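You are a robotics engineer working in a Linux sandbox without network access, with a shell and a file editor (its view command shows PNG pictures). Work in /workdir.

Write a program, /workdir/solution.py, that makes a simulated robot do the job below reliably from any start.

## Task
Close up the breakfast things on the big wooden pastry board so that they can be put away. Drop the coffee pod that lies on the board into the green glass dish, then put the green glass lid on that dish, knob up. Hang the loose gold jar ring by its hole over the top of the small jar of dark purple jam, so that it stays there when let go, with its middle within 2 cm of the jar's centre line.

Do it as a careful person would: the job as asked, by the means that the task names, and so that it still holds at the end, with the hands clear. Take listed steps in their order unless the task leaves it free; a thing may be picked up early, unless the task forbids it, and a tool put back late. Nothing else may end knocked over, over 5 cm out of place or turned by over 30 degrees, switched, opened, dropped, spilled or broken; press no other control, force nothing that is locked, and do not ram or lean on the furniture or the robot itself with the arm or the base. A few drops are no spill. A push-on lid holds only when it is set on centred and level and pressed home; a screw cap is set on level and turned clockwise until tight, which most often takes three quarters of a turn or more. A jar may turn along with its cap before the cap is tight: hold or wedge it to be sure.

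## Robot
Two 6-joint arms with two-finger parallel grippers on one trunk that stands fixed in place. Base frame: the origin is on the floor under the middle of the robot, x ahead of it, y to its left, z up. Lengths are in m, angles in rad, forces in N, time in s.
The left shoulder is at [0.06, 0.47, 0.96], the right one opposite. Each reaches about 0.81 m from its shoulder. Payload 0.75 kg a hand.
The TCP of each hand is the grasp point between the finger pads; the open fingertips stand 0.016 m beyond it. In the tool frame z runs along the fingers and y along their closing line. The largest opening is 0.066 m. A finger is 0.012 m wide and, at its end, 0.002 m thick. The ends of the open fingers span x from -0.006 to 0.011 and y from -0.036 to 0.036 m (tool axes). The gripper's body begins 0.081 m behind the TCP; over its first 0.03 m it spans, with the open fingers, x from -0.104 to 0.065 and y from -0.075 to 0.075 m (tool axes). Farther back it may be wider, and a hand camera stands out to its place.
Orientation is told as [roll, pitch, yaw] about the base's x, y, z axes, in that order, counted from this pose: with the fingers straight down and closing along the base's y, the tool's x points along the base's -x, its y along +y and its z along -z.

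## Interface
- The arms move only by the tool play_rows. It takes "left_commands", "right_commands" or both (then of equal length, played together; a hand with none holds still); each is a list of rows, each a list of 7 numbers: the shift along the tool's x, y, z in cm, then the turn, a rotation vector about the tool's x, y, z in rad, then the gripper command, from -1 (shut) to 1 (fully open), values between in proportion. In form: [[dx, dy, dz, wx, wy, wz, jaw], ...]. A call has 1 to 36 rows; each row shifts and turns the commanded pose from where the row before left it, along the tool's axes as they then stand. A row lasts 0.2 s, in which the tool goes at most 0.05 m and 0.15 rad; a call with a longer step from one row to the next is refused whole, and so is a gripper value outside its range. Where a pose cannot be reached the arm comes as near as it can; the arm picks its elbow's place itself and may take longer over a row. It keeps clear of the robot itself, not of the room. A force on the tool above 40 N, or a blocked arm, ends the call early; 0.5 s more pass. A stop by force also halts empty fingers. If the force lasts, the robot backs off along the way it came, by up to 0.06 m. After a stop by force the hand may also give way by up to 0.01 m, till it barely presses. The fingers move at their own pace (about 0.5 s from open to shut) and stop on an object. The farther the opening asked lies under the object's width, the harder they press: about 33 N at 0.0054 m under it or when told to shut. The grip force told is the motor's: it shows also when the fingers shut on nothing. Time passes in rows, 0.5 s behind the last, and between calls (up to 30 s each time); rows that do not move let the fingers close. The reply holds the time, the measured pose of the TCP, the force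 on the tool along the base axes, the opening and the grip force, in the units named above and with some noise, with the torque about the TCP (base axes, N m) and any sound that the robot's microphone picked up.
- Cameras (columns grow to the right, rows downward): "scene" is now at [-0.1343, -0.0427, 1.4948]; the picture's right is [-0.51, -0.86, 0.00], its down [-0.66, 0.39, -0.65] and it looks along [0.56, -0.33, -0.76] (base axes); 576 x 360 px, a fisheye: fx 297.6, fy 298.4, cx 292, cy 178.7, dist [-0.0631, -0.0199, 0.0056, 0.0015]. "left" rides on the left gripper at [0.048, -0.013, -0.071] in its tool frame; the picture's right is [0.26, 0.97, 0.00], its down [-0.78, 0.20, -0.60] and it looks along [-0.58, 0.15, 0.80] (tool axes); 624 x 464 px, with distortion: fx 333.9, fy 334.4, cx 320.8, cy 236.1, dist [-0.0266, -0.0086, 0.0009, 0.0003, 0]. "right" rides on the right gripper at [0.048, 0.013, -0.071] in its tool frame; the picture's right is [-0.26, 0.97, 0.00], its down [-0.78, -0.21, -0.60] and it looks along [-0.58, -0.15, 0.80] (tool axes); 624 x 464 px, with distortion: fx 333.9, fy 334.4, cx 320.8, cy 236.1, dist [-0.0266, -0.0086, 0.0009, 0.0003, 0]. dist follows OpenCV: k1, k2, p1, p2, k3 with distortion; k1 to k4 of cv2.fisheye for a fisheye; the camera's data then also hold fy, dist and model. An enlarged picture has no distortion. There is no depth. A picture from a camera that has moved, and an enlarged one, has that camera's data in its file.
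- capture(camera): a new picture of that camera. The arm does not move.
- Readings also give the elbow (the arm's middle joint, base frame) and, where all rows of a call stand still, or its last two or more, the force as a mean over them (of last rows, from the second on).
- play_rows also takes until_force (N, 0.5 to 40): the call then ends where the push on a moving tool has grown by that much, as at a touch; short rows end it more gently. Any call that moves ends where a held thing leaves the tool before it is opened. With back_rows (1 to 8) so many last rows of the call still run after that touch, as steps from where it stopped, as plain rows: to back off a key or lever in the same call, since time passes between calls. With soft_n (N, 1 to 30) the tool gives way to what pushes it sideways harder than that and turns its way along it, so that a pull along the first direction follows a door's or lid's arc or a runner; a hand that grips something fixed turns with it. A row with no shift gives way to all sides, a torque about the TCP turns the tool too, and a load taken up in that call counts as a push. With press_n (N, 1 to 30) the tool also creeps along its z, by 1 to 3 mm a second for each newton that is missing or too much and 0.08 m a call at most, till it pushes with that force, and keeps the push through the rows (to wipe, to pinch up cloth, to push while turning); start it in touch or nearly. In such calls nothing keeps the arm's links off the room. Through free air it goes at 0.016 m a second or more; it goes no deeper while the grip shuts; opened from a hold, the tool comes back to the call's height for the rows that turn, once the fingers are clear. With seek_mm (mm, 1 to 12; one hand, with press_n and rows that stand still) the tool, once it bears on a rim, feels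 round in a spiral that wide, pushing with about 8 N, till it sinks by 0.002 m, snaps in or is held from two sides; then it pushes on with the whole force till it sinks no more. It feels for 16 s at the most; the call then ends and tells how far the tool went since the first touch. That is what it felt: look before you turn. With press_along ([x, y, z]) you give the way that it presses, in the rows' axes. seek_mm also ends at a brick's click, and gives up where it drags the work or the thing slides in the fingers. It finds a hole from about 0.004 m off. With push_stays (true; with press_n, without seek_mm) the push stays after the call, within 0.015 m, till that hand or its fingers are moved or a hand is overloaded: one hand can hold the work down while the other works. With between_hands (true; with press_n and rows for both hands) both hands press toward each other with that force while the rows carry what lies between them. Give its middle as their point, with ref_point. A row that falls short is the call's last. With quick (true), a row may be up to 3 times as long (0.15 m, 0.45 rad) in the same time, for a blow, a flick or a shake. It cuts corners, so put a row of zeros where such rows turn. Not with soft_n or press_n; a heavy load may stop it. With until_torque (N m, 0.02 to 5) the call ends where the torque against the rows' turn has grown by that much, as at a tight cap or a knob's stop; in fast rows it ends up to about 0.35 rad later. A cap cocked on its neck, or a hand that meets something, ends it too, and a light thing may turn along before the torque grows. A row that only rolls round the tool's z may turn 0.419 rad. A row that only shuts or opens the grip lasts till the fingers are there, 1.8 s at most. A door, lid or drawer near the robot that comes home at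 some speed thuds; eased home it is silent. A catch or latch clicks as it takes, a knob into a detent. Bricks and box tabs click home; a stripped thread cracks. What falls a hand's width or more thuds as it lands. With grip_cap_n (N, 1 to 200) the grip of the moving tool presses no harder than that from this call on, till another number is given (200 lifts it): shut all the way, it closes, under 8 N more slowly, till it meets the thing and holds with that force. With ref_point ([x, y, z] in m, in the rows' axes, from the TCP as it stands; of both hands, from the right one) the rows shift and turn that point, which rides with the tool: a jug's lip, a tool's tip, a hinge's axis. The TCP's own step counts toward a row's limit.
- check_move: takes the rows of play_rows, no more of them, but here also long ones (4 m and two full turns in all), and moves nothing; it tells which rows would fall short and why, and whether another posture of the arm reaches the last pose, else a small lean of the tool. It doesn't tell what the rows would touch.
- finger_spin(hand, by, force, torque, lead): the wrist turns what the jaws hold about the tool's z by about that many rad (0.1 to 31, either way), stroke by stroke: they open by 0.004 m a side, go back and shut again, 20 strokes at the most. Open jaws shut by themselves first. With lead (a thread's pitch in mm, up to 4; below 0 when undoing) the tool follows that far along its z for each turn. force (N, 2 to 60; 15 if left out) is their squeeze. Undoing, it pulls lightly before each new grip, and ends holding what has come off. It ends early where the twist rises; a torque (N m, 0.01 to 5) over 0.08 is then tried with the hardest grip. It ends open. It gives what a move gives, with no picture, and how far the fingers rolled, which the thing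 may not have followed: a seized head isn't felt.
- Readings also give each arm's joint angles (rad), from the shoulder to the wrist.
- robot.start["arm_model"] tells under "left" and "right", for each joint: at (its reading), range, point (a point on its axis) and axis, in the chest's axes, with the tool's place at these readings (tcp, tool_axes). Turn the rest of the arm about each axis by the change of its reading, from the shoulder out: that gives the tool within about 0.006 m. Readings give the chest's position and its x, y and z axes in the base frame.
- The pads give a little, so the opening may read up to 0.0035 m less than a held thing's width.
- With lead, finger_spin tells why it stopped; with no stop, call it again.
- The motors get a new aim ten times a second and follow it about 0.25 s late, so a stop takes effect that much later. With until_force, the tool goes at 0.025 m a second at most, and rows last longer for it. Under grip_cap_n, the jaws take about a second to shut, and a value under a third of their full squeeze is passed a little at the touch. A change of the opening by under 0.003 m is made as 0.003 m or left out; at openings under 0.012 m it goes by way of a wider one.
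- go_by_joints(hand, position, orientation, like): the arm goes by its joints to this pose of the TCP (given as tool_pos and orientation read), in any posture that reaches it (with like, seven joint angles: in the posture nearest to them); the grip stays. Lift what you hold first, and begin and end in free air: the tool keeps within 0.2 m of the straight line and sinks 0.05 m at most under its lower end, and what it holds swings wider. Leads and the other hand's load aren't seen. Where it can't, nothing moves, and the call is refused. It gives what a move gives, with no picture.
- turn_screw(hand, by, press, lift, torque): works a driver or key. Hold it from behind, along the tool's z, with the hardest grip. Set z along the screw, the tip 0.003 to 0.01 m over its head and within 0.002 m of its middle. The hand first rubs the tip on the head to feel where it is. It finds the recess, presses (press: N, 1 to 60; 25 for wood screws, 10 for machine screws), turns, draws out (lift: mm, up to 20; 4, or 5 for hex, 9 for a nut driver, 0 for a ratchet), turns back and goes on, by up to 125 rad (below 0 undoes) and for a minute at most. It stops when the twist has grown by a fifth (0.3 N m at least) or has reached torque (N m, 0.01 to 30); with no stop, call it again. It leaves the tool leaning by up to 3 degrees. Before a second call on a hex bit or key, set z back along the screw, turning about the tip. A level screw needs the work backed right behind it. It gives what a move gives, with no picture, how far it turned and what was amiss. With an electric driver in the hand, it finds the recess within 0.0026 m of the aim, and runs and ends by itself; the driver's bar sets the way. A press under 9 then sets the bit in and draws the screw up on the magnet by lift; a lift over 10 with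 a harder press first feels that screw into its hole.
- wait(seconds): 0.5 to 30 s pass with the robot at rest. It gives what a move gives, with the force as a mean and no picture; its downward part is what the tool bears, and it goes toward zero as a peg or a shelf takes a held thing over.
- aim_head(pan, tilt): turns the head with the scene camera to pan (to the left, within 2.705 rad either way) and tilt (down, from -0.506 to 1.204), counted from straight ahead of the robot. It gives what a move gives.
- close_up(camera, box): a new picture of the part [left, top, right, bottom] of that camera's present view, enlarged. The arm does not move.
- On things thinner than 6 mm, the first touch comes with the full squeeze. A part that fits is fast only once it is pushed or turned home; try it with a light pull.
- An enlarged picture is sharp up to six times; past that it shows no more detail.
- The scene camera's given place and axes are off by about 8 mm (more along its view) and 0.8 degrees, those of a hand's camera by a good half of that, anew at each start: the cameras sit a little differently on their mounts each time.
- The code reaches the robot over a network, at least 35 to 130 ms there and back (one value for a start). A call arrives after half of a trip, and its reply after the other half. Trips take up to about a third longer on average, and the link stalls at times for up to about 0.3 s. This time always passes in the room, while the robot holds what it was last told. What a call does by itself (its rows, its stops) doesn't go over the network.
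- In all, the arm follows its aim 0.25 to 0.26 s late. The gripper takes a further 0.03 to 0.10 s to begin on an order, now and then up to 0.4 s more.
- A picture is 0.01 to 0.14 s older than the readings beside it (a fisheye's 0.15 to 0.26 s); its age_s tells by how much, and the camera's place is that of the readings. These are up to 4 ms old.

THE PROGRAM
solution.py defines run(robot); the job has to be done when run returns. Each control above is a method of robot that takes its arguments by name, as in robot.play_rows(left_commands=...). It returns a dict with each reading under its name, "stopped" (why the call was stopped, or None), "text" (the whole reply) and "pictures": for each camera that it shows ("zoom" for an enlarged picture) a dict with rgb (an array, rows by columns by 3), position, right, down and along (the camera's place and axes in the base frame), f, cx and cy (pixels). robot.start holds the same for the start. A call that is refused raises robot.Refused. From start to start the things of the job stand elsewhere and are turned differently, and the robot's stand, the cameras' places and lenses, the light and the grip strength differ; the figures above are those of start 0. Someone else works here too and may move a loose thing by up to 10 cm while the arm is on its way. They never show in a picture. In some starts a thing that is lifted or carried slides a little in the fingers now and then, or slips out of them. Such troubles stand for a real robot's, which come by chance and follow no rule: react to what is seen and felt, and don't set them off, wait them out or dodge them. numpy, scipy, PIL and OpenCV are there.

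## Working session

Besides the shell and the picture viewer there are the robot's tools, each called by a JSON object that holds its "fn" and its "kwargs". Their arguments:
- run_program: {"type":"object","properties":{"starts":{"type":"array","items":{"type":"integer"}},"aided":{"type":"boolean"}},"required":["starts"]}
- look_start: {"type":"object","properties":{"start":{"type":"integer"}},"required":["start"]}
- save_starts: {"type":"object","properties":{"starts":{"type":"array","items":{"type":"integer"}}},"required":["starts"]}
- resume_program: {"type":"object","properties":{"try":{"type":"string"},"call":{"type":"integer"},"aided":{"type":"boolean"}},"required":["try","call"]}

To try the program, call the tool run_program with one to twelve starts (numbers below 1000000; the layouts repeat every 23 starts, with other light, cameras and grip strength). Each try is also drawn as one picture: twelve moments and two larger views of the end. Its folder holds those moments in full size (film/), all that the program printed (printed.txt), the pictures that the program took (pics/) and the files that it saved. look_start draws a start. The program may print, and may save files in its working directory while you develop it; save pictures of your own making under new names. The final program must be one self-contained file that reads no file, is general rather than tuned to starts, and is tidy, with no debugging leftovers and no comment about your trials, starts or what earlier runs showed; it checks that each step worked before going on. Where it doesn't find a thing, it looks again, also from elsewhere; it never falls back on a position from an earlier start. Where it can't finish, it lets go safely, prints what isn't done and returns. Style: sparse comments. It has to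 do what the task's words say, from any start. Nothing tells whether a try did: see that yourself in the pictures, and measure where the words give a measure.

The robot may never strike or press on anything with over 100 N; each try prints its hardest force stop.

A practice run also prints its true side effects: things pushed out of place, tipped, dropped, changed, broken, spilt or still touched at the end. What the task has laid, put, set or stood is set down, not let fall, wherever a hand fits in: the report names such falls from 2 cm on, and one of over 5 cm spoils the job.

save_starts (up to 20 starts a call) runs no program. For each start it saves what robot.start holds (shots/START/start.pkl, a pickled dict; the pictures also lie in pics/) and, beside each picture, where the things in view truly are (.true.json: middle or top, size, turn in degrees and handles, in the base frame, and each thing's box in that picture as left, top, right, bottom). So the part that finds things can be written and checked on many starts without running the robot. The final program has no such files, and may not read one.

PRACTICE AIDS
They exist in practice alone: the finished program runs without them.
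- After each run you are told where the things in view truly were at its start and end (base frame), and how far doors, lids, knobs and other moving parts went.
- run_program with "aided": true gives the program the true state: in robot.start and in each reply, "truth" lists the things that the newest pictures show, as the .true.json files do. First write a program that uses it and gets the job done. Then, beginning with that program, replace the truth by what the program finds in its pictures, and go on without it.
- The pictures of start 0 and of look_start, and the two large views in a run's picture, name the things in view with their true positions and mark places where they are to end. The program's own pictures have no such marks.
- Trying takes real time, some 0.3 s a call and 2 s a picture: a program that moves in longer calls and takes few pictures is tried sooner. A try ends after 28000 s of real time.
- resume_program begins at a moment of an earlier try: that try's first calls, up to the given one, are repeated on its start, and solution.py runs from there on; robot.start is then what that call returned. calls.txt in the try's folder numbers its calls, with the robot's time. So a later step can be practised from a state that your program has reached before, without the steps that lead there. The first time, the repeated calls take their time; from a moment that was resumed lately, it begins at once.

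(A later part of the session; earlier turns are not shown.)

View /workdir/runs/094_start209/film.png

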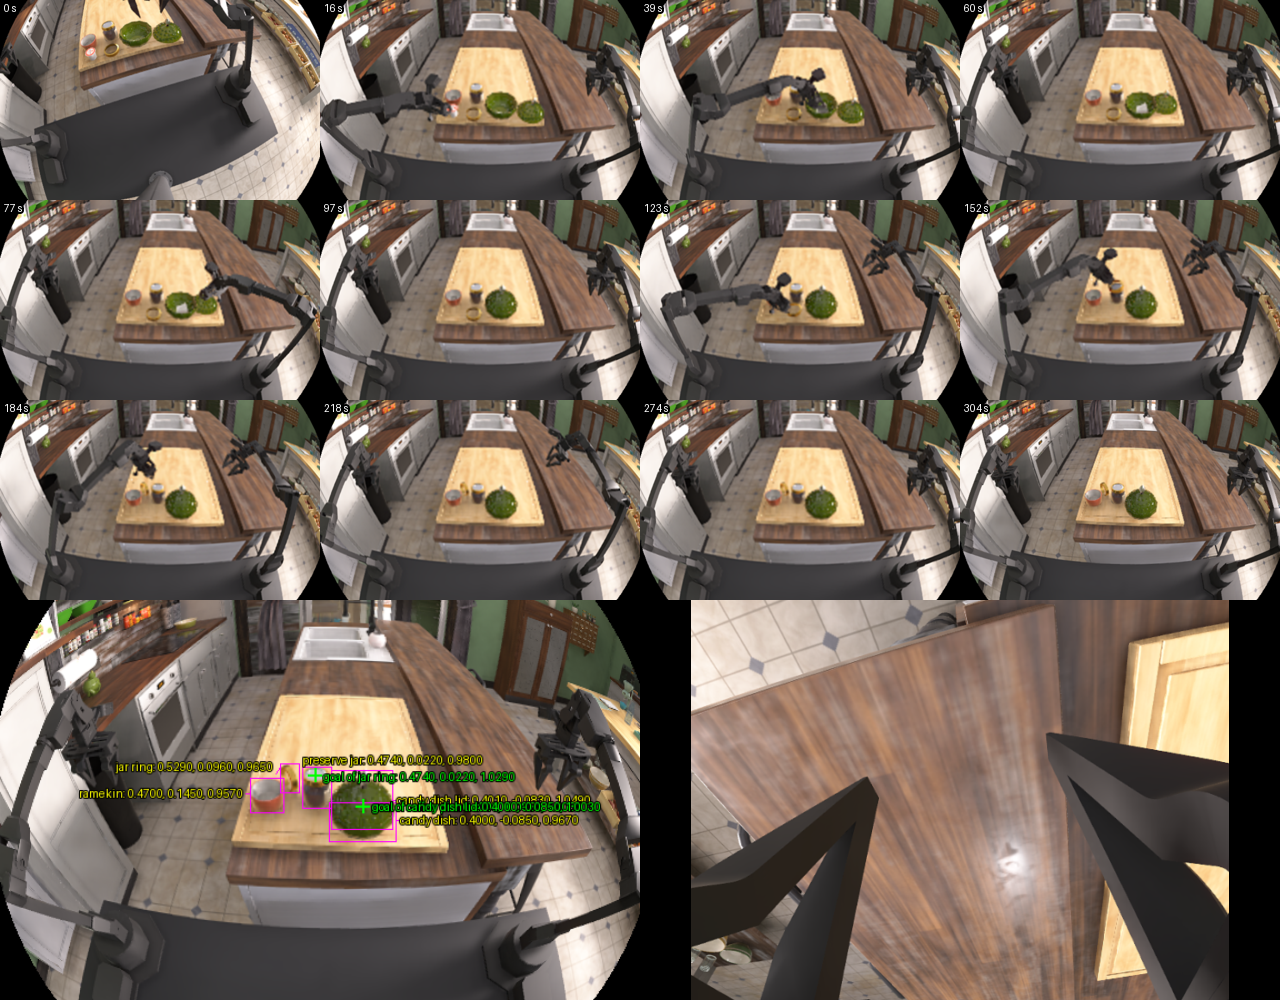

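```bash
cd /workdir && cat solution.py | sed -n 1,620p
```

```text
from collections import namedtuple

import cv2
import numpy as np
from scipy.spatial.transform import Rotation

UP = np.array([0.0, 0.0, 1.0])


def unit(v):
    return v / np.linalg.norm(v, axis=-1, keepdims=True)


def turn(vector):
    return Rotation.from_rotvec(vector).as_matrix()


def rotvec(matrix):
    return Rotation.from_matrix(matrix).as_rotvec()


def across(axis):
    """Two unit vectors square to an axis."""
    first = unit(np.cross(axis, np.eye(3)[np.argmin(np.abs(axis))]))
    return np.array([first, np.cross(axis, first)])


def lattice(half_x, half_y, step):
    nx, ny = round(half_x / step), round(half_y / step)
    return step * np.array([(i, j) for i in range(-nx, nx + 1) for j in range(-ny, ny + 1)], float)


# Contrast of a part against its surround, as weights on (green - red, blue - green, brightness).
GOLD, GREEN, WHITE = np.array([-1.5, -3, 0]), np.array([1.5, -0.3, -1.3]), np.array([3, 3, 0])
RED, DARK, SILVER, STEEL, BRIGHT = np.array([[-3, 0.3, 0], [0, 0, -1.5], [0, 3, 0], [1, 2.5, -0.6], [0.5, 0, 1]])

Part = namedtuple('Part', 'profile contrast samples behind through side', defaults=((), (), 0))

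# Profiles are (radius, height above the foot) in mm. Parts with a side show only from above (1) or below (-1).
SHAPES = {
    'dish': {
        'bowl': Part([(41.8, 0), (58.6, 13.9), (68.4, 29.7), (74.3, 45.9), (72.3, 65.7)], GREEN, 80)},
    'lid': {
        'dome': Part([(70.5, 0), (67.1, 15.5), (54.4, 31.9), (34.6, 45.3), (12, 52)], GREEN, 64, ['knob', 'stem']),
        'stem': Part([(7, 50), (13.2, 71.7)], STEEL, 0),
        'knob': Part([(13.2, 71.7), (10.8, 82.2), (0.2, 98)], STEEL, 48)},
    'pod': {
        'flange': Part([(23, 39), (25.2, 43.5)], WHITE, 24, side=-1),
        'label': Part([(18.4, 44.3)], -RED, 24, side=1),
        'print': Part([(24.1, 43.7)], RED, 24, side=1),
        'body': Part([(17.2, 0), (18.4, 2), (21.8, 40)], WHITE, 48, behind=['flange'])},
    'ring': {
        'wall': Part([(35.6, 0), (35.6, 14), (29, 16)], GOLD, 56),
        'top': Part([(28.9, 16)], -GOLD, 40, through=['bottom']),
        'bottom': Part([(33.8, 1.6)], -GOLD, 40, through=['top'])},
    'jar': {
        'band': Part([(30.5, 76.3), (30.6, 89.3), (29.6, 92)], GOLD, 56),
        'disc': Part([(24.8, 90.9)], SILVER, 32),
        'jam': Part([(29, 1.4), (31.1, 52.3)], DARK, 32, behind=['band'])},
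    'ramekin': {
        'wall': Part([(36.6, 0), (42.5, 45.2)], RED, 48),
        'inside': Part([(40.1, 44.6)], -RED, 40)},
}
RADIUS = {'pod': 0.025, 'ring': 0.036, 'jar': 0.035, 'dish': 0.074, 'lid': 0.071, 'ramekin': 0.043}
HEIGHT = {'pod': 0.044, 'ring': 0.016, 'jar': 0.092, 'dish': 0.066, 'lid': 0.098, 'ramekin': 0.046}
CIRCLE = np.array([[np.cos(a), np.sin(a)] for a in np.arange(40) * np.pi / 20])

Edges = namedtuple('Edges', 'points normals contrast')
Thing = namedtuple('Thing', 'kind foot axis score flipped', defaults=(UP, 0.0, False))


def middle(thing):
    return thing.foot + thing.axis * HEIGHT[thing.kind] / 2


def top(thing):
    return thing.foot + thing.axis * HEIGHT[thing.kind]


def shifted(thing, shift):
    return thing._replace(foot=thing.foot + shift)


def centred(kind, centre, axis):
    return Thing(kind, centre - axis * HEIGHT[kind] / 2, axis)


def solid(thing, name):
    profile = np.array(SHAPES[thing.kind][name].profile) / 1000
    base, axis = (top(thing), -thing.axis) if thing.flipped else (thing.foot, thing.axis)
    return (base + profile[:, :1, None] * (CIRCLE @ across(axis)) + profile[:, 1:, None] * axis).reshape(-1, 3)


def solids(thing):
    return [solid(thing, name) for name in SHAPES[thing.kind]]


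class Sight:
    """Outlines of convex clouds of points, as seen from an eye that looks at a spot."""

    def __init__(self, eye, spot):
        self.eye, self.along = eye, unit(spot - eye)
        self.plane = across(self.along)

    def flat(self, points):
        return (points - self.eye) @ self.plane.T / np.maximum((points - self.eye) @ self.along, 0.005)[:, None]

    def border(self, cloud):
        order = cv2.convexHull(np.float32(1000 * self.flat(cloud)), returnPoints=False)[:, 0]
        return cloud[np.append(order, order[0])]

    def within(self, points, border):
        corners = self.flat(border)
        edge, offset = np.diff(corners, axis=0), self.flat(points)[:, None] - corners[:-1]
        return np.all(edge[:, 0] * offset[..., 1] >= edge[:, 1] * offset[..., 0], axis=1)

    def edges(self, border, count, contrast):
        arc = np.append(0, np.cumsum(np.linalg.norm(np.diff(self.flat(border), axis=0), axis=1)))
        at = np.linspace(0, arc[-1], 2 * count + 1)[1::2]
        points = np.stack([np.interp(at, arc, border[:, i]) for i in range(3)], 1)
        normals = unit(np.cross(np.diff(border, axis=0)[np.searchsorted(arc, at) - 1], points - self.eye))
        return np.hstack([points, normals, np.tile(contrast, (count, 1))])


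def outline(thing, eye, covers=()):
    """The edges that a thing shows to an eye; covers are convex clouds of points in front of it."""
    sight = Sight(eye, middle(thing))
    borders = {name: sight.border(solid(thing, name)) for name in SHAPES[thing.kind]}
    covers = [sight.border(cover) for cover in covers]
    elevation = unit(eye - top(thing)) @ thing.axis
    rows = []
    for name, part in SHAPES[thing.kind].items():
        turned_away = part.side and part.side * elevation < 0.15
        edges = sight.edges(borders[name], 0 if turned_away else part.samples, part.contrast)
        for other in [borders[n] for n in part.behind] + covers:
            edges = edges[~sight.within(edges[:, :3], other)]
        for other in part.through:
            edges = edges[sight.within(edges[:, :3], borders[other])]
        if part.contrast is STEEL:
            # Steel is darker than the board, but brighter than the room that is behind it in a level view.
            edges[(unit(edges[:, :3] - eye)[:, 2] > -0.1) & (edges[:, 5] > -0.5), 6:] = BRIGHT
        rows.append(edges)
    return Edges(*np.split(np.vstack(rows), 3, axis=1))


def support(votes):
    """The mean vote of some edges, marked down where they are few."""
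    return votes.sum(-1) / max(votes.shape[-1], 30)


class View:
    def __init__(self, picture):
        self.rgb = picture['rgb']
        self.eye = np.array(picture['position'], float)
        self.axes = Rotation.from_matrix([picture[k] for k in ('right', 'down', 'along')]).as_matrix()
        self.focal = np.array([picture['f'], picture.get('fy', picture['f'])])
        self.centre = np.array([picture['cx'], picture['cy']])
        self.dist = picture.get('dist')
        self.fisheye = picture.get('model') == 'fisheye'
        self.layers = {}

    def project(self, points):
        local = (points - self.eye) @ self.axes.T
        xy = local[..., :2] / np.maximum(local[..., 2:], 1e-3)
        r2 = xy[..., :1] ** 2 + xy[..., 1:] ** 2 + 1e-12
        if self.fisheye:
            angle = np.arctan(np.sqrt(r2))
            xy = xy * angle * np.polyval([*self.dist[::-1], 1], angle ** 2) / np.sqrt(r2)
        elif self.dist is not None:
            k1, k2, p1, p2, k3 = self.dist
            skew = np.array([p2, p1])
            xy = xy * (np.polyval([k3, k2, k1, 1], np.minimum(r2, 3)) + 2 * (xy @ skew)[..., None]) + r2 * skew
        return xy * self.focal + self.centre

    def shows(self, points, margin=3):
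        pixels = self.project(points)
        return np.all((pixels > margin) & (pixels < np.array(self.rgb.shape[1::-1]) - margin), axis=-1)

    def box(self, spot, radius):
        """The square part of the picture around a spot."""
        size = np.array(self.rgb.shape[1::-1])
        side = int(np.clip(2 * radius * self.focal[0] / np.linalg.norm(spot - self.eye), 96, size.min()))
        corner = np.clip(self.project(spot) - side / 2, 0, size - side).astype(int).tolist()
        return corner + [c + side for c in corner]

    def sample(self, points, blur):
        """Colour at a grid of 3D points, smoothed by about blur metres; NaN outside the picture."""
        distance = np.linalg.norm(points[len(points) // 2].mean(0) - self.eye)
        level = int(np.clip(np.round(2 * np.log2(blur * self.focal[0] / distance)), 0, 7))
        if level not in self.layers:
            r, g, b = cv2.split(np.log(cv2.GaussianBlur(np.float32(self.rgb), (0, 0), 0.7) + 10))
            self.layers[level] = cv2.GaussianBlur(cv2.merge([g - r, b - g, g]), (0, 0), 0.7 * 2 ** (level / 2))
        pixels = np.float32(self.project(points))
        return cv2.remap(self.layers[level], pixels, None, cv2.INTER_LINEAR, borderValue=(np.nan,) * 3)

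    def contrasts(self, edges, shifts, gap):
        """For each shift of the edges, the colour inside each of them less that outside."""
        inner, outer = (self.sample(edges.points + side * gap * edges.normals + shifts[:, None], 0.7 * gap)
                        for side in (-1, 1))
        return np.nan_to_num(inner - outer)

    def agreement(self, edges, shifts, gap):
        if not len(edges.points):
            return np.zeros(len(shifts))
        return support(np.tanh(np.einsum('sec,ec->se', self.contrasts(edges, shifts, gap), edges.contrast)))

    def offsets(self, edges, reach):
        """How far out along its normal each edge lies in the picture, and how clear it is."""
        steps = np.linspace(-1.25, 1.25, 31) * reach
        colours = self.sample(edges.points[:, None] + steps[:, None] * edges.normals[:, None], reach / 8)
        line = np.einsum('esc,ec->es', colours, edges.contrast)
        drop = np.maximum(np.nan_to_num(line[:, :-6] - line[:, 6:]), 0)
        steps = steps[3:-3]
        best = np.argmax(drop * np.exp(-(steps / reach) ** 2), axis=1)
        peak = drop ** 3 * (np.abs(np.arange(len(steps)) - best[:, None]) <= 4) + 1e-9
        return peak @ steps / peak.sum(1), np.tanh(2 * drop[np.arange(len(best)), best])

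    def adjust(self, edges, pivot, reach, give, so_far):
        """The small shift and turn that lay the edges on those in the picture, and the share that then fit."""
        offset, clear = self.offsets(edges, reach)
        jacobian = np.hstack([edges.normals, np.cross(edges.points - pivot, edges.normals)])
        prior = np.diag((0.001 / np.array([*give, give[3], give[3]])) ** 2)
        step = np.zeros(6)
        for scale in (1.0, 0.5, 0.3, 0.3):
            weighted = jacobian.T * clear / (1 + ((offset - jacobian @ step) / (scale * reach)) ** 2) ** 2
            step = np.linalg.solve(weighted @ jacobian + prior, weighted @ offset - prior @ so_far)
        return step, support(clear / (1 + ((offset - jacobian @ step) / (0.6 * reach)) ** 2))

    def refine(self, thing, give, covers=(), reaches=(6, 4, 3, 2, 2)):
        """Fits a thing's outline; give tells how far off (x, y, z, lean) the guess may be."""
        total = np.zeros(6)
        for reach in reaches:
            edges = outline(thing, self.eye, covers)
            shown = self.shows(edges.points)
            if shown.sum() < 12:
                return thing._replace(score=0.0)
            pivot, reach = middle(thing), max(reach, 4 * (thing.kind == 'dish'))
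            step, score = self.adjust(Edges(*(e[shown] for e in edges)), pivot, reach / 1000, give, total)
            total += step
            lean = turn(step[3:])
            foot = pivot + step[:3] + lean @ (thing.foot - pivot)
            thing = thing._replace(foot=foot, axis=lean @ thing.axis, score=score)
        return thing

    def best_shifts(self, guesses, shifts, gap, covers, count):
        """The best few distinct ones of all guesses under all shifts."""
        scores = np.array([self.agreement(outline(g, self.eye, covers), shifts, gap) for g in guesses])
        feet = np.array([g.foot for g in guesses])[:, None] + shifts
        rays = unit(feet - self.eye) * np.linalg.norm(feet.mean((0, 1)) - self.eye)
        best = []
        for _ in range(count):
            i = np.unravel_index(np.argmax(scores), scores.shape)
            best.append(guesses[i[0]]._replace(foot=feet[i], score=scores[i]))
            scores[np.linalg.norm(rays - rays[i], axis=-1) < 0.6 * RADIUS[guesses[0].kind]] = -1
        return best

    def search_level(self, guess, spread, covers=(), count=3):
        """Likely places of a thing at the height of the guess, up to spread (x, y) away from it."""
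        cells = [shifted(guess, [x, y, 0]) for x, y in lattice(*spread, 0.08)]
        gap = 0.004 if RADIUS[guess.kind] < 0.06 else 0.006
        shifts = np.pad(lattice(0.04, 0.04, gap), ((0, 0), (0, 1)))
        return self.best_shifts(cells, shifts, gap, covers, count)

    def track(self, guess, spread, give, covers=()):
        """Finds a thing within spread of the guess. A wide search in a level view allows for roll as well."""
        sight = unit(middle(guess) - self.eye)
        distance = np.linalg.norm(middle(guess) - self.eye)
        depths = np.unique(lattice(spread, 0, 0.08 * distance)[:, 0])
        guesses = [shifted(guess, d * sight) for d in depths]
        if spread > 0.02 and sight[2] > -0.35:
            guesses += [centred(g.kind, middle(g), turn(r * sight) @ g.axis) for g in guesses for r in (-0.08, 0.08)]
        found = self.best_shifts(guesses, lattice(spread, spread, 0.003) @ across(sight), 0.003, covers, 2)
        fits = [self.refine(f, give, covers) for f in [guess] + found] + [self.refine(guess, give, covers, (2, 2, 2))]
        return max(fits, key=lambda f: f.score - 0.1 * np.linalg.norm(f.foot - guess.foot) / spread)


JOINTS = [0, 1, 3, 4, 5, 6]
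TOOL_DOWN = np.diag([-1.0, 1.0, -1.0])
OPEN = 0.066

Pose = namedtuple('Pose', 'pos rot')


class Setback(Exception):
    """A step did not go as planned and has to be begun again."""


def facing(tilt, heading):
    """Tool axes with the fingers tilted forward from straight down, closing along a level line."""
    return Rotation.from_euler('xyz', [0, -tilt, heading]).as_matrix() @ TOOL_DOWN


def difference(start, end):
    return np.append(end.pos - start.pos, rotvec(end.rot @ start.rot.T))


def between(start, end, stride, swing=0.1):
    """Poses along the straight way from start (left out) to end."""
    gap = difference(start, end)
    count = int(max(np.linalg.norm(gap[:3]) / stride, np.linalg.norm(gap[3:]) / swing)) + 1
    return [Pose(start.pos + t * gap[:3], turn(t * gap[3:]) @ start.rot) for t in np.arange(1, count + 1) / count]


class Arm:
    """One arm. Its joints stick, so each is commanded ahead of its goal by a lead that is learnt while moving."""

    def __init__(self, robot, side):
        self.robot, self.side = robot, side
        self.model = {k: np.array(v) for k, v in robot.start['arm_model'][side].items()}
        self.chest = np.array(robot.start['chest position'])
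        self.shoulder = self.chest + self.model['point'][1]
        self.learnt = np.zeros((2, 6))
        self.model_error = np.zeros(6)
        self.lean = np.eye(3)
        self.opening = OPEN
        self.read(robot.start)
        self.aim = self.reading

    @property
    def pose(self):
        """The reading, turned by the lean that the hand's camera has shown it to have."""
        return Pose(self.reading.pos, self.lean @ self.reading.rot)

    def read(self, reply):
        rot = Rotation.from_euler('xyz', reply[self.side + '_orientation']).as_matrix() @ TOOL_DOWN
        self.reading = Pose(np.array(reply[self.side + '_tool_pos']), rot)
        self.joints = np.array(reply[self.side + '_joint angles'])[JOINTS]
        self.model_error = self.model_error + difference(self.forward(self.joints)[0], self.reading)
        self.width = reply[self.side + '_gripper_width']
        if reply['stopped']:
            self.aim = self.reading
            raise Setback(f'the {self.side} arm was stopped: {reply["stopped"]}')

    def forward(self, joints):
        rot, pos, axes, pivots = np.eye(3), self.chest, [], []
        for j, angle in zip(JOINTS, joints):
            axis, point = self.model['axis'][j], self.model['point'][j]
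            axes.append(rot @ axis)
            pivots.append(rot @ point + pos)
            rot = rot @ turn(axis * (angle - self.model['at'][j]))
            pos = pivots[-1] - rot @ point
        shift, spin = self.model_error.reshape(2, 3)
        pose = Pose(rot @ self.model['tcp'] + pos + shift, turn(spin) @ rot @ self.model['tool_axes'].T)
        return pose, np.hstack([np.cross(axes, pose.pos - pivots), axes]).T

    def inverse(self, pose, joints, fine=False):
        """The joints for a pose. A fine move leaves the shoulder, which sticks most, and lets the tool's pitch give."""
        weights, free = np.array([[30, 30, 30, 1, 1, 1], [1, 0, 1, 1, 1, 1]]) if fine else np.ones((2, 6))
        for _ in range(30):
            reached, jacobian = self.forward(joints)
            jacobian, gap = jacobian * np.outer(weights, free), difference(reached, pose) * weights
            step = np.linalg.solve(jacobian.T @ jacobian + 1e-5 * np.eye(6), jacobian.T @ gap)
            joints = joints + step / max(1, np.abs(step).max() / 0.3)
            if np.abs(step).max() < 1e-4:
                break
        return joints

    def wrist(self, pose):
        return pose.pos - 0.2 * pose.rot[:, 2] - self.shoulder

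    def leads(self, pose):
        """Lead of each joint when it turns up (first row) and down."""
        shoulder = -0.04 - 0.122 * (np.hypot(*self.wrist(pose)[:2]) - 0.45)
        return self.learnt + [[0.004, 0, 0.003, 0.003, 0.008, 0.005],
                              [-0.003, min(shoulder, -0.01), -0.022, -0.007, -0.008, -0.005]]

    def play(self, poses, **options):
        rows, jaw = [], float(np.clip(2 * self.opening / OPEN - 1, -1, 1))
        for goal in poses:
            for pose in between(self.aim, goal, 0.045, 0.14):
                shift, spin = difference(self.aim, pose).reshape(2, 3) @ self.aim.rot
                rows.append([*(100 * shift).tolist(), *spin.tolist(), jaw])
                self.aim = pose
        for first in range(0, len(rows), 36):
            self.read(self.robot.play_rows(**{self.side + '_commands': rows[first:first + 36]}, **options))

    def present_lead(self):
        return self.inverse(self.aim, self.joints) - self.joints

    def trace(self, poses, stride, learn, fine):
        joints = anchor = self.joints
        lead, way, aims = self.present_lead(), np.zeros(6), []
        if fine:
            lead[1] = max(lead[1], [0.7, 0.3] @ self.leads(self.pose)[:, 1])
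        for start, end in zip([self.pose] + poses, poses):
            for pose in between(start, end, stride):
                joints = self.inverse(Pose(pose.pos, self.lean.T @ pose.rot), joints, fine)
                moving = np.abs(joints - anchor) > [0.0006, 0.0006, 0.001, 0.0015, 0.0015, 0.003]
                way, anchor = np.where(moving, np.sign(joints - anchor), way), np.where(moving, joints, anchor)
                lead = np.select([way > 0, way < 0], self.leads(pose), lead)
                aims.append(self.forward(joints + lead)[0])
        self.play(aims + aims[-1:])
        if learn:
            surplus = self.present_lead() - self.leads(self.pose)
            self.learnt = np.clip(self.learnt + 0.7 * surplus * [way > 0, way < 0], -0.04, 0.04)

    def glide(self, poses, stride=0.02, learn=True, fine=False):
        """Goes straight from pose to pose. Friction alone can stop an outstretched arm, so that is tried again."""
        for tries_left in (2, 1, 0):
            try:
                return self.trace(poses, stride, learn, fine)
            except Setback as stop:
                if not (tries_left and 'force' in str(stop) and np.linalg.norm(self.wrist(self.pose)) > 0.53):
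                    raise
                poses = poses[np.argmin([np.linalg.norm(pose.pos - self.pose.pos) for pose in poses]):]

    def settle(self, pose, tolerance=0.0012):
        for _ in range(5):
            self.glide([pose], 0.01)
            gap = difference(self.pose, pose)
            if np.linalg.norm(gap[:3]) < tolerance and np.linalg.norm(gap[3:]) < 0.03:
                break
        if np.linalg.norm(gap[:3]) > 0.012:
            raise Setback(f'the {self.side} arm does not get to its goal')

    def relax(self):
        """Takes the push off every joint, so that the hand stays put when it lets go."""
        least, most = [[0.3, 0.7], [0.7, 0.3]] @ self.leads(self.pose)
        self.play([self.forward(self.joints + np.clip(self.present_lead(), least, most))[0]])

    def swing(self, pose):
        """Goes by the joints through free air; this also makes the commanded pose known again."""
        orientation = Rotation.from_matrix(pose.rot @ TOOL_DOWN).as_euler('xyz')
        self.aim = pose
        self.read(self.robot.go_by_joints(hand=self.side, position=pose.pos.tolist(), orientation=orientation.tolist()))

    def grip(self, opening, **options):
        self.opening = opening
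        self.play([self.aim], **options)


# Cross-sections (z, x from, x to, thickness) of a finger and boxes (x, y, z ranges) of the gripper, in mm.
FINGER = [(16, -2, 8, 1.4), (-14, -7.4, 14.6, 13.3), (-50, -30, 30, 25), (-80, -30, 30, 25)]
BODY = [(-22, 30, -75, 75, -105, -80), (-35, 35, -35, 35, -200, -105), (-125, -30, -22, 22, -140, -90)]
CAMERA = {'left': (40, 66, -28, -2, -100, -69), 'right': (40, 66, 2, 28, -100, -69)}
MOUNTS = np.array([(x, y, z) for x, y in lattice(0.012, 0.012, 0.0012) for z in np.arange(-7, 8) * 0.0018])
BLEND = np.array([[1, 0], [2 / 3, 1 / 3], [1 / 3, 2 / 3], [0, 1]])
FILLING = np.kron(np.kron(BLEND, BLEND), BLEND)


def placed(points, pose):
    return points @ pose.rot.T + pose.pos


def backed(pose, distance):
    return Pose(pose.pos - distance * pose.rot[:, 2], pose.rot)


def raised(pose, height):
    return Pose(pose.pos + height * UP, pose.rot)


def moved(pose, shift):
    return Pose(pose.pos + shift, pose.rot)


def in_tool(thing, pose):
    return thing._replace(foot=(thing.foot - pose.pos) @ pose.rot, axis=thing.axis @ pose.rot)


def finger_blocks(opening):
    corners = [np.array([(x, 500 * opening + y, z) for z, *xs, thick in ends for x in xs for y in (0, thick)]) / 1000
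               for ends in zip(FINGER, FINGER[1:])]
    return [block * [1, side, 1] for block in corners for side in (-1, 1)]


class Hand(Arm):
    """An arm with its gripper and camera. bias is its frame's shift from that of the scene camera."""

    def __init__(self, robot, side):
        super().__init__(robot, side)
        self.home = Pose(np.array([0.3, self.shoulder[1], 1.16]), facing(0, 0))
        self.bias, self.doubt = np.zeros(3), np.eye(3) * 0.012 ** 2
        self.mount, self.mount_scores = np.zeros(3), []
        self.held = self.wide = None

    def blocks(self, opening):
        boxes = [np.array([(x, y, z) for x in b[:2] for y in b[2:4] for z in b[4:]]) / 1000
                 for b in BODY + [CAMERA[self.side]]]
        return finger_blocks(opening) + boxes

    def cloud(self, opening):
        return np.vstack([FILLING @ block for block in self.blocks(opening)])

    def scene_covers(self):
        return [placed(block, self.pose) - self.bias for block in self.blocks(self.width)]

    def laden_covers(self):
        return self.scene_covers() + solids(shifted(self.load(), -self.bias))

    def finger_covers(self):
        return [placed(block, self.pose) for block in finger_blocks(self.width)[:4]]

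    def tie(self, bias, sight, depth_error):
        """Takes in a measure of the bias that is sharp across a line of sight and less so along it."""
        noise = np.eye(3) * 0.001 ** 2 + np.outer(unit(sight), unit(sight)) * depth_error ** 2
        gain = self.doubt @ np.linalg.inv(self.doubt + noise)
        self.bias = self.bias + gain @ (bias - self.bias)
        self.doubt = self.doubt - gain @ self.doubt + np.eye(3) * 0.001 ** 2

    def holds(self):
        return bool(self.held) and GRIPS[self.held.kind].widths[0] <= self.width <= GRIPS[self.held.kind].widths[1]

    def load(self):
        return self.held._replace(foot=placed(self.held.foot, self.pose), axis=self.pose.rot @ self.held.axis)

    def overhang(self):
        """How far the load reaches down past the fingertips."""
        return np.min((finger_blocks(self.width)[0] - self.held.foot) @ self.held.axis)

    def weigh_mounts(self, view):
        """Scores the camera's possible offsets on its mount by how well the fingertips' outline fits."""
        rows = []
        for block in finger_blocks(self.width)[:2]:
            sight = Sight(view.eye, placed(block.mean(0), self.reading))
            rows.append(sight.edges(sight.border(placed(block, self.reading)), 80, np.zeros(3)))
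        rows = np.vstack(rows)
        tips = Edges(*np.split(rows[(rows[:, :3] - self.reading.pos) @ self.reading.rot[:, 2] > -0.012], 3, axis=1))
        contrasts = view.contrasts(tips, MOUNTS @ self.reading.rot.T, 0.0008)
        self.mount_scores.append(np.tanh(np.linalg.norm(contrasts * [4, 4, 2.5], axis=-1)).mean(1))
        weights = np.exp(80 * np.mean(self.mount_scores, axis=0) - 0.5 * np.sum((MOUNTS / 0.004) ** 2, axis=1))
        weights *= np.linalg.norm(MOUNTS - MOUNTS[np.argmax(weights)], axis=1) < 0.004
        self.mount = weights @ MOUNTS / weights.sum()

    def look(self):
        self.wide = View(self.robot.capture(camera=self.side)['pictures'][self.side])
        if self.held is None and self.width > 0.05:
            self.weigh_mounts(self.wide)
        return self.corrected(self.wide)

    def corrected(self, view):
        view.eye = self.pose.pos + self.lean @ (view.eye - self.pose.pos) - self.pose.rot @ self.mount
        view.axes = view.axes @ self.lean.T
        return view

    def zoom(self, spot, radius):
        """An enlarged view of a spot in the last look, in the scene camera's frame."""
        box = self.wide.box(spot + self.bias, radius)
        view = self.corrected(View(self.robot.close_up(camera=self.side, box=box)['pictures']['zoom']))
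        view.eye = view.eye - self.bias
        return view

    def straighten(self, upright):
        """Corrects the lean by a thing that is known to stand upright, and gives that thing's corrected place."""
        fix = turn(np.cross(upright.axis, UP))
        self.lean = fix @ self.lean
        centre = self.pose.pos + fix @ (middle(upright) - self.pose.pos)
        return upright._replace(foot=centre - UP * HEIGHT[upright.kind] / 2, axis=UP)

    def level(self, seen):
        """Corrects the lean by the load as other cameras see it, and gives the tool axes that hold the load level."""
        self.lean = turn(np.cross(self.load().axis, seen.axis)) @ self.lean
        self.bias = middle(self.load()) - middle(seen)
        return turn(np.cross(seen.axis, UP)) @ self.pose.rot


WORKSPACE = np.array([0.52, 0.0, 0.93])
RESTING = (0.02, 0.02, 0.0002, 0.005)
ANYWHERE = (0.03, 0.03, 0.03, 0.005)
SHOULDER = 0.062
HEAD_AIMS = [(0.0, 0.75), (0.3, 0.6), (-0.3, 0.9)]
SURE = {'dish': 0.55, 'lid': 0.38, 'pod': 0.48, 'ring': 0.56, 'jar': 0.52, 'ramekin': 0.38}

# What the gripper keeps clear of: tubes (inner radius, outer radius, top) in mm.
TUBES = {
    'dish': [(62, 74, 66), (50, 74, 30), (-99, 74, 10)],
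    'lid': [(-99, 71, 16), (-99, 66, 32), (-99, 53, 45), (-99, 33, 53), (-99, 14, 98)],
    'pod': [(-99, 25, 46)],
    'jar': [(-99, 35, 72), (-99, 31, 92)],
    'ring': [(29, 36, 16)],
    'ramekin': [(-99, 43, 46)],
}


def apart(a, b):
    return np.linalg.norm((middle(a) - middle(b))[:2])


def freedom(thing):
    """How far the fit of a thing at rest may go from the guess."""
    return RESTING if abs(thing.axis[2]) > 0.999 else (0.02, 0.02, 0.001, 0.1)


def convincing(view, thing, covers=()):
    """Whether a fit is good enough; a jar also has to be dark below its band, which a ring is not."""
    if thing.kind == 'jar':
        edges = outline(thing, view.eye, covers)
        jam = Edges(*(e[edges.points[:, 2] < thing.foot[2] + 0.06] for e in edges))
        if len(jam.points) > 12 and np.tanh(view.contrasts(jam, np.zeros((1, 3)), 0.007) @ DARK).mean() < 0.35:
            return False
    return thing.score > SURE[thing.kind]


class Board:
    """What the scene camera knows of the things, in its own frame."""

    def __init__(self, robot):
        self.robot = robot
        self.things, self.missed = {}, []
        self.level = WORKSPACE[2]
        self.wide = None

    def aim(self, pan, tilt):
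        self.robot.aim_head(pan=pan, tilt=tilt)
        self.robot.wait(seconds=0.5)
        self.wide = View(self.robot.capture(camera='scene')['pictures']['scene'])

    def zoom(self, spot, radius):
        return View(self.robot.close_up(camera='scene', box=self.wide.box(spot, radius))['pictures']['zoom'])

    def candidates(self, view, guess, give):
        """Likely places of a thing, best first, leaving out those where another thing is known to be."""
        others = [t for t in self.things.values() if t.kind != guess.kind]
        found = [view.refine(c, give, self.hiding(c, view.eye)) for c in view.search_level(guess, (0.24, 0.4), count=5)]
        free = [f for f in found if all(apart(f, t) > 0.55 * (RADIUS[f.kind] + RADIUS[t.kind]) for t in others)]
        return sorted(free, key=lambda f: -f.score)

    def survey(self):
        """Finds the things on the board, and its height from their sizes in the pictures."""
        views = {}
```

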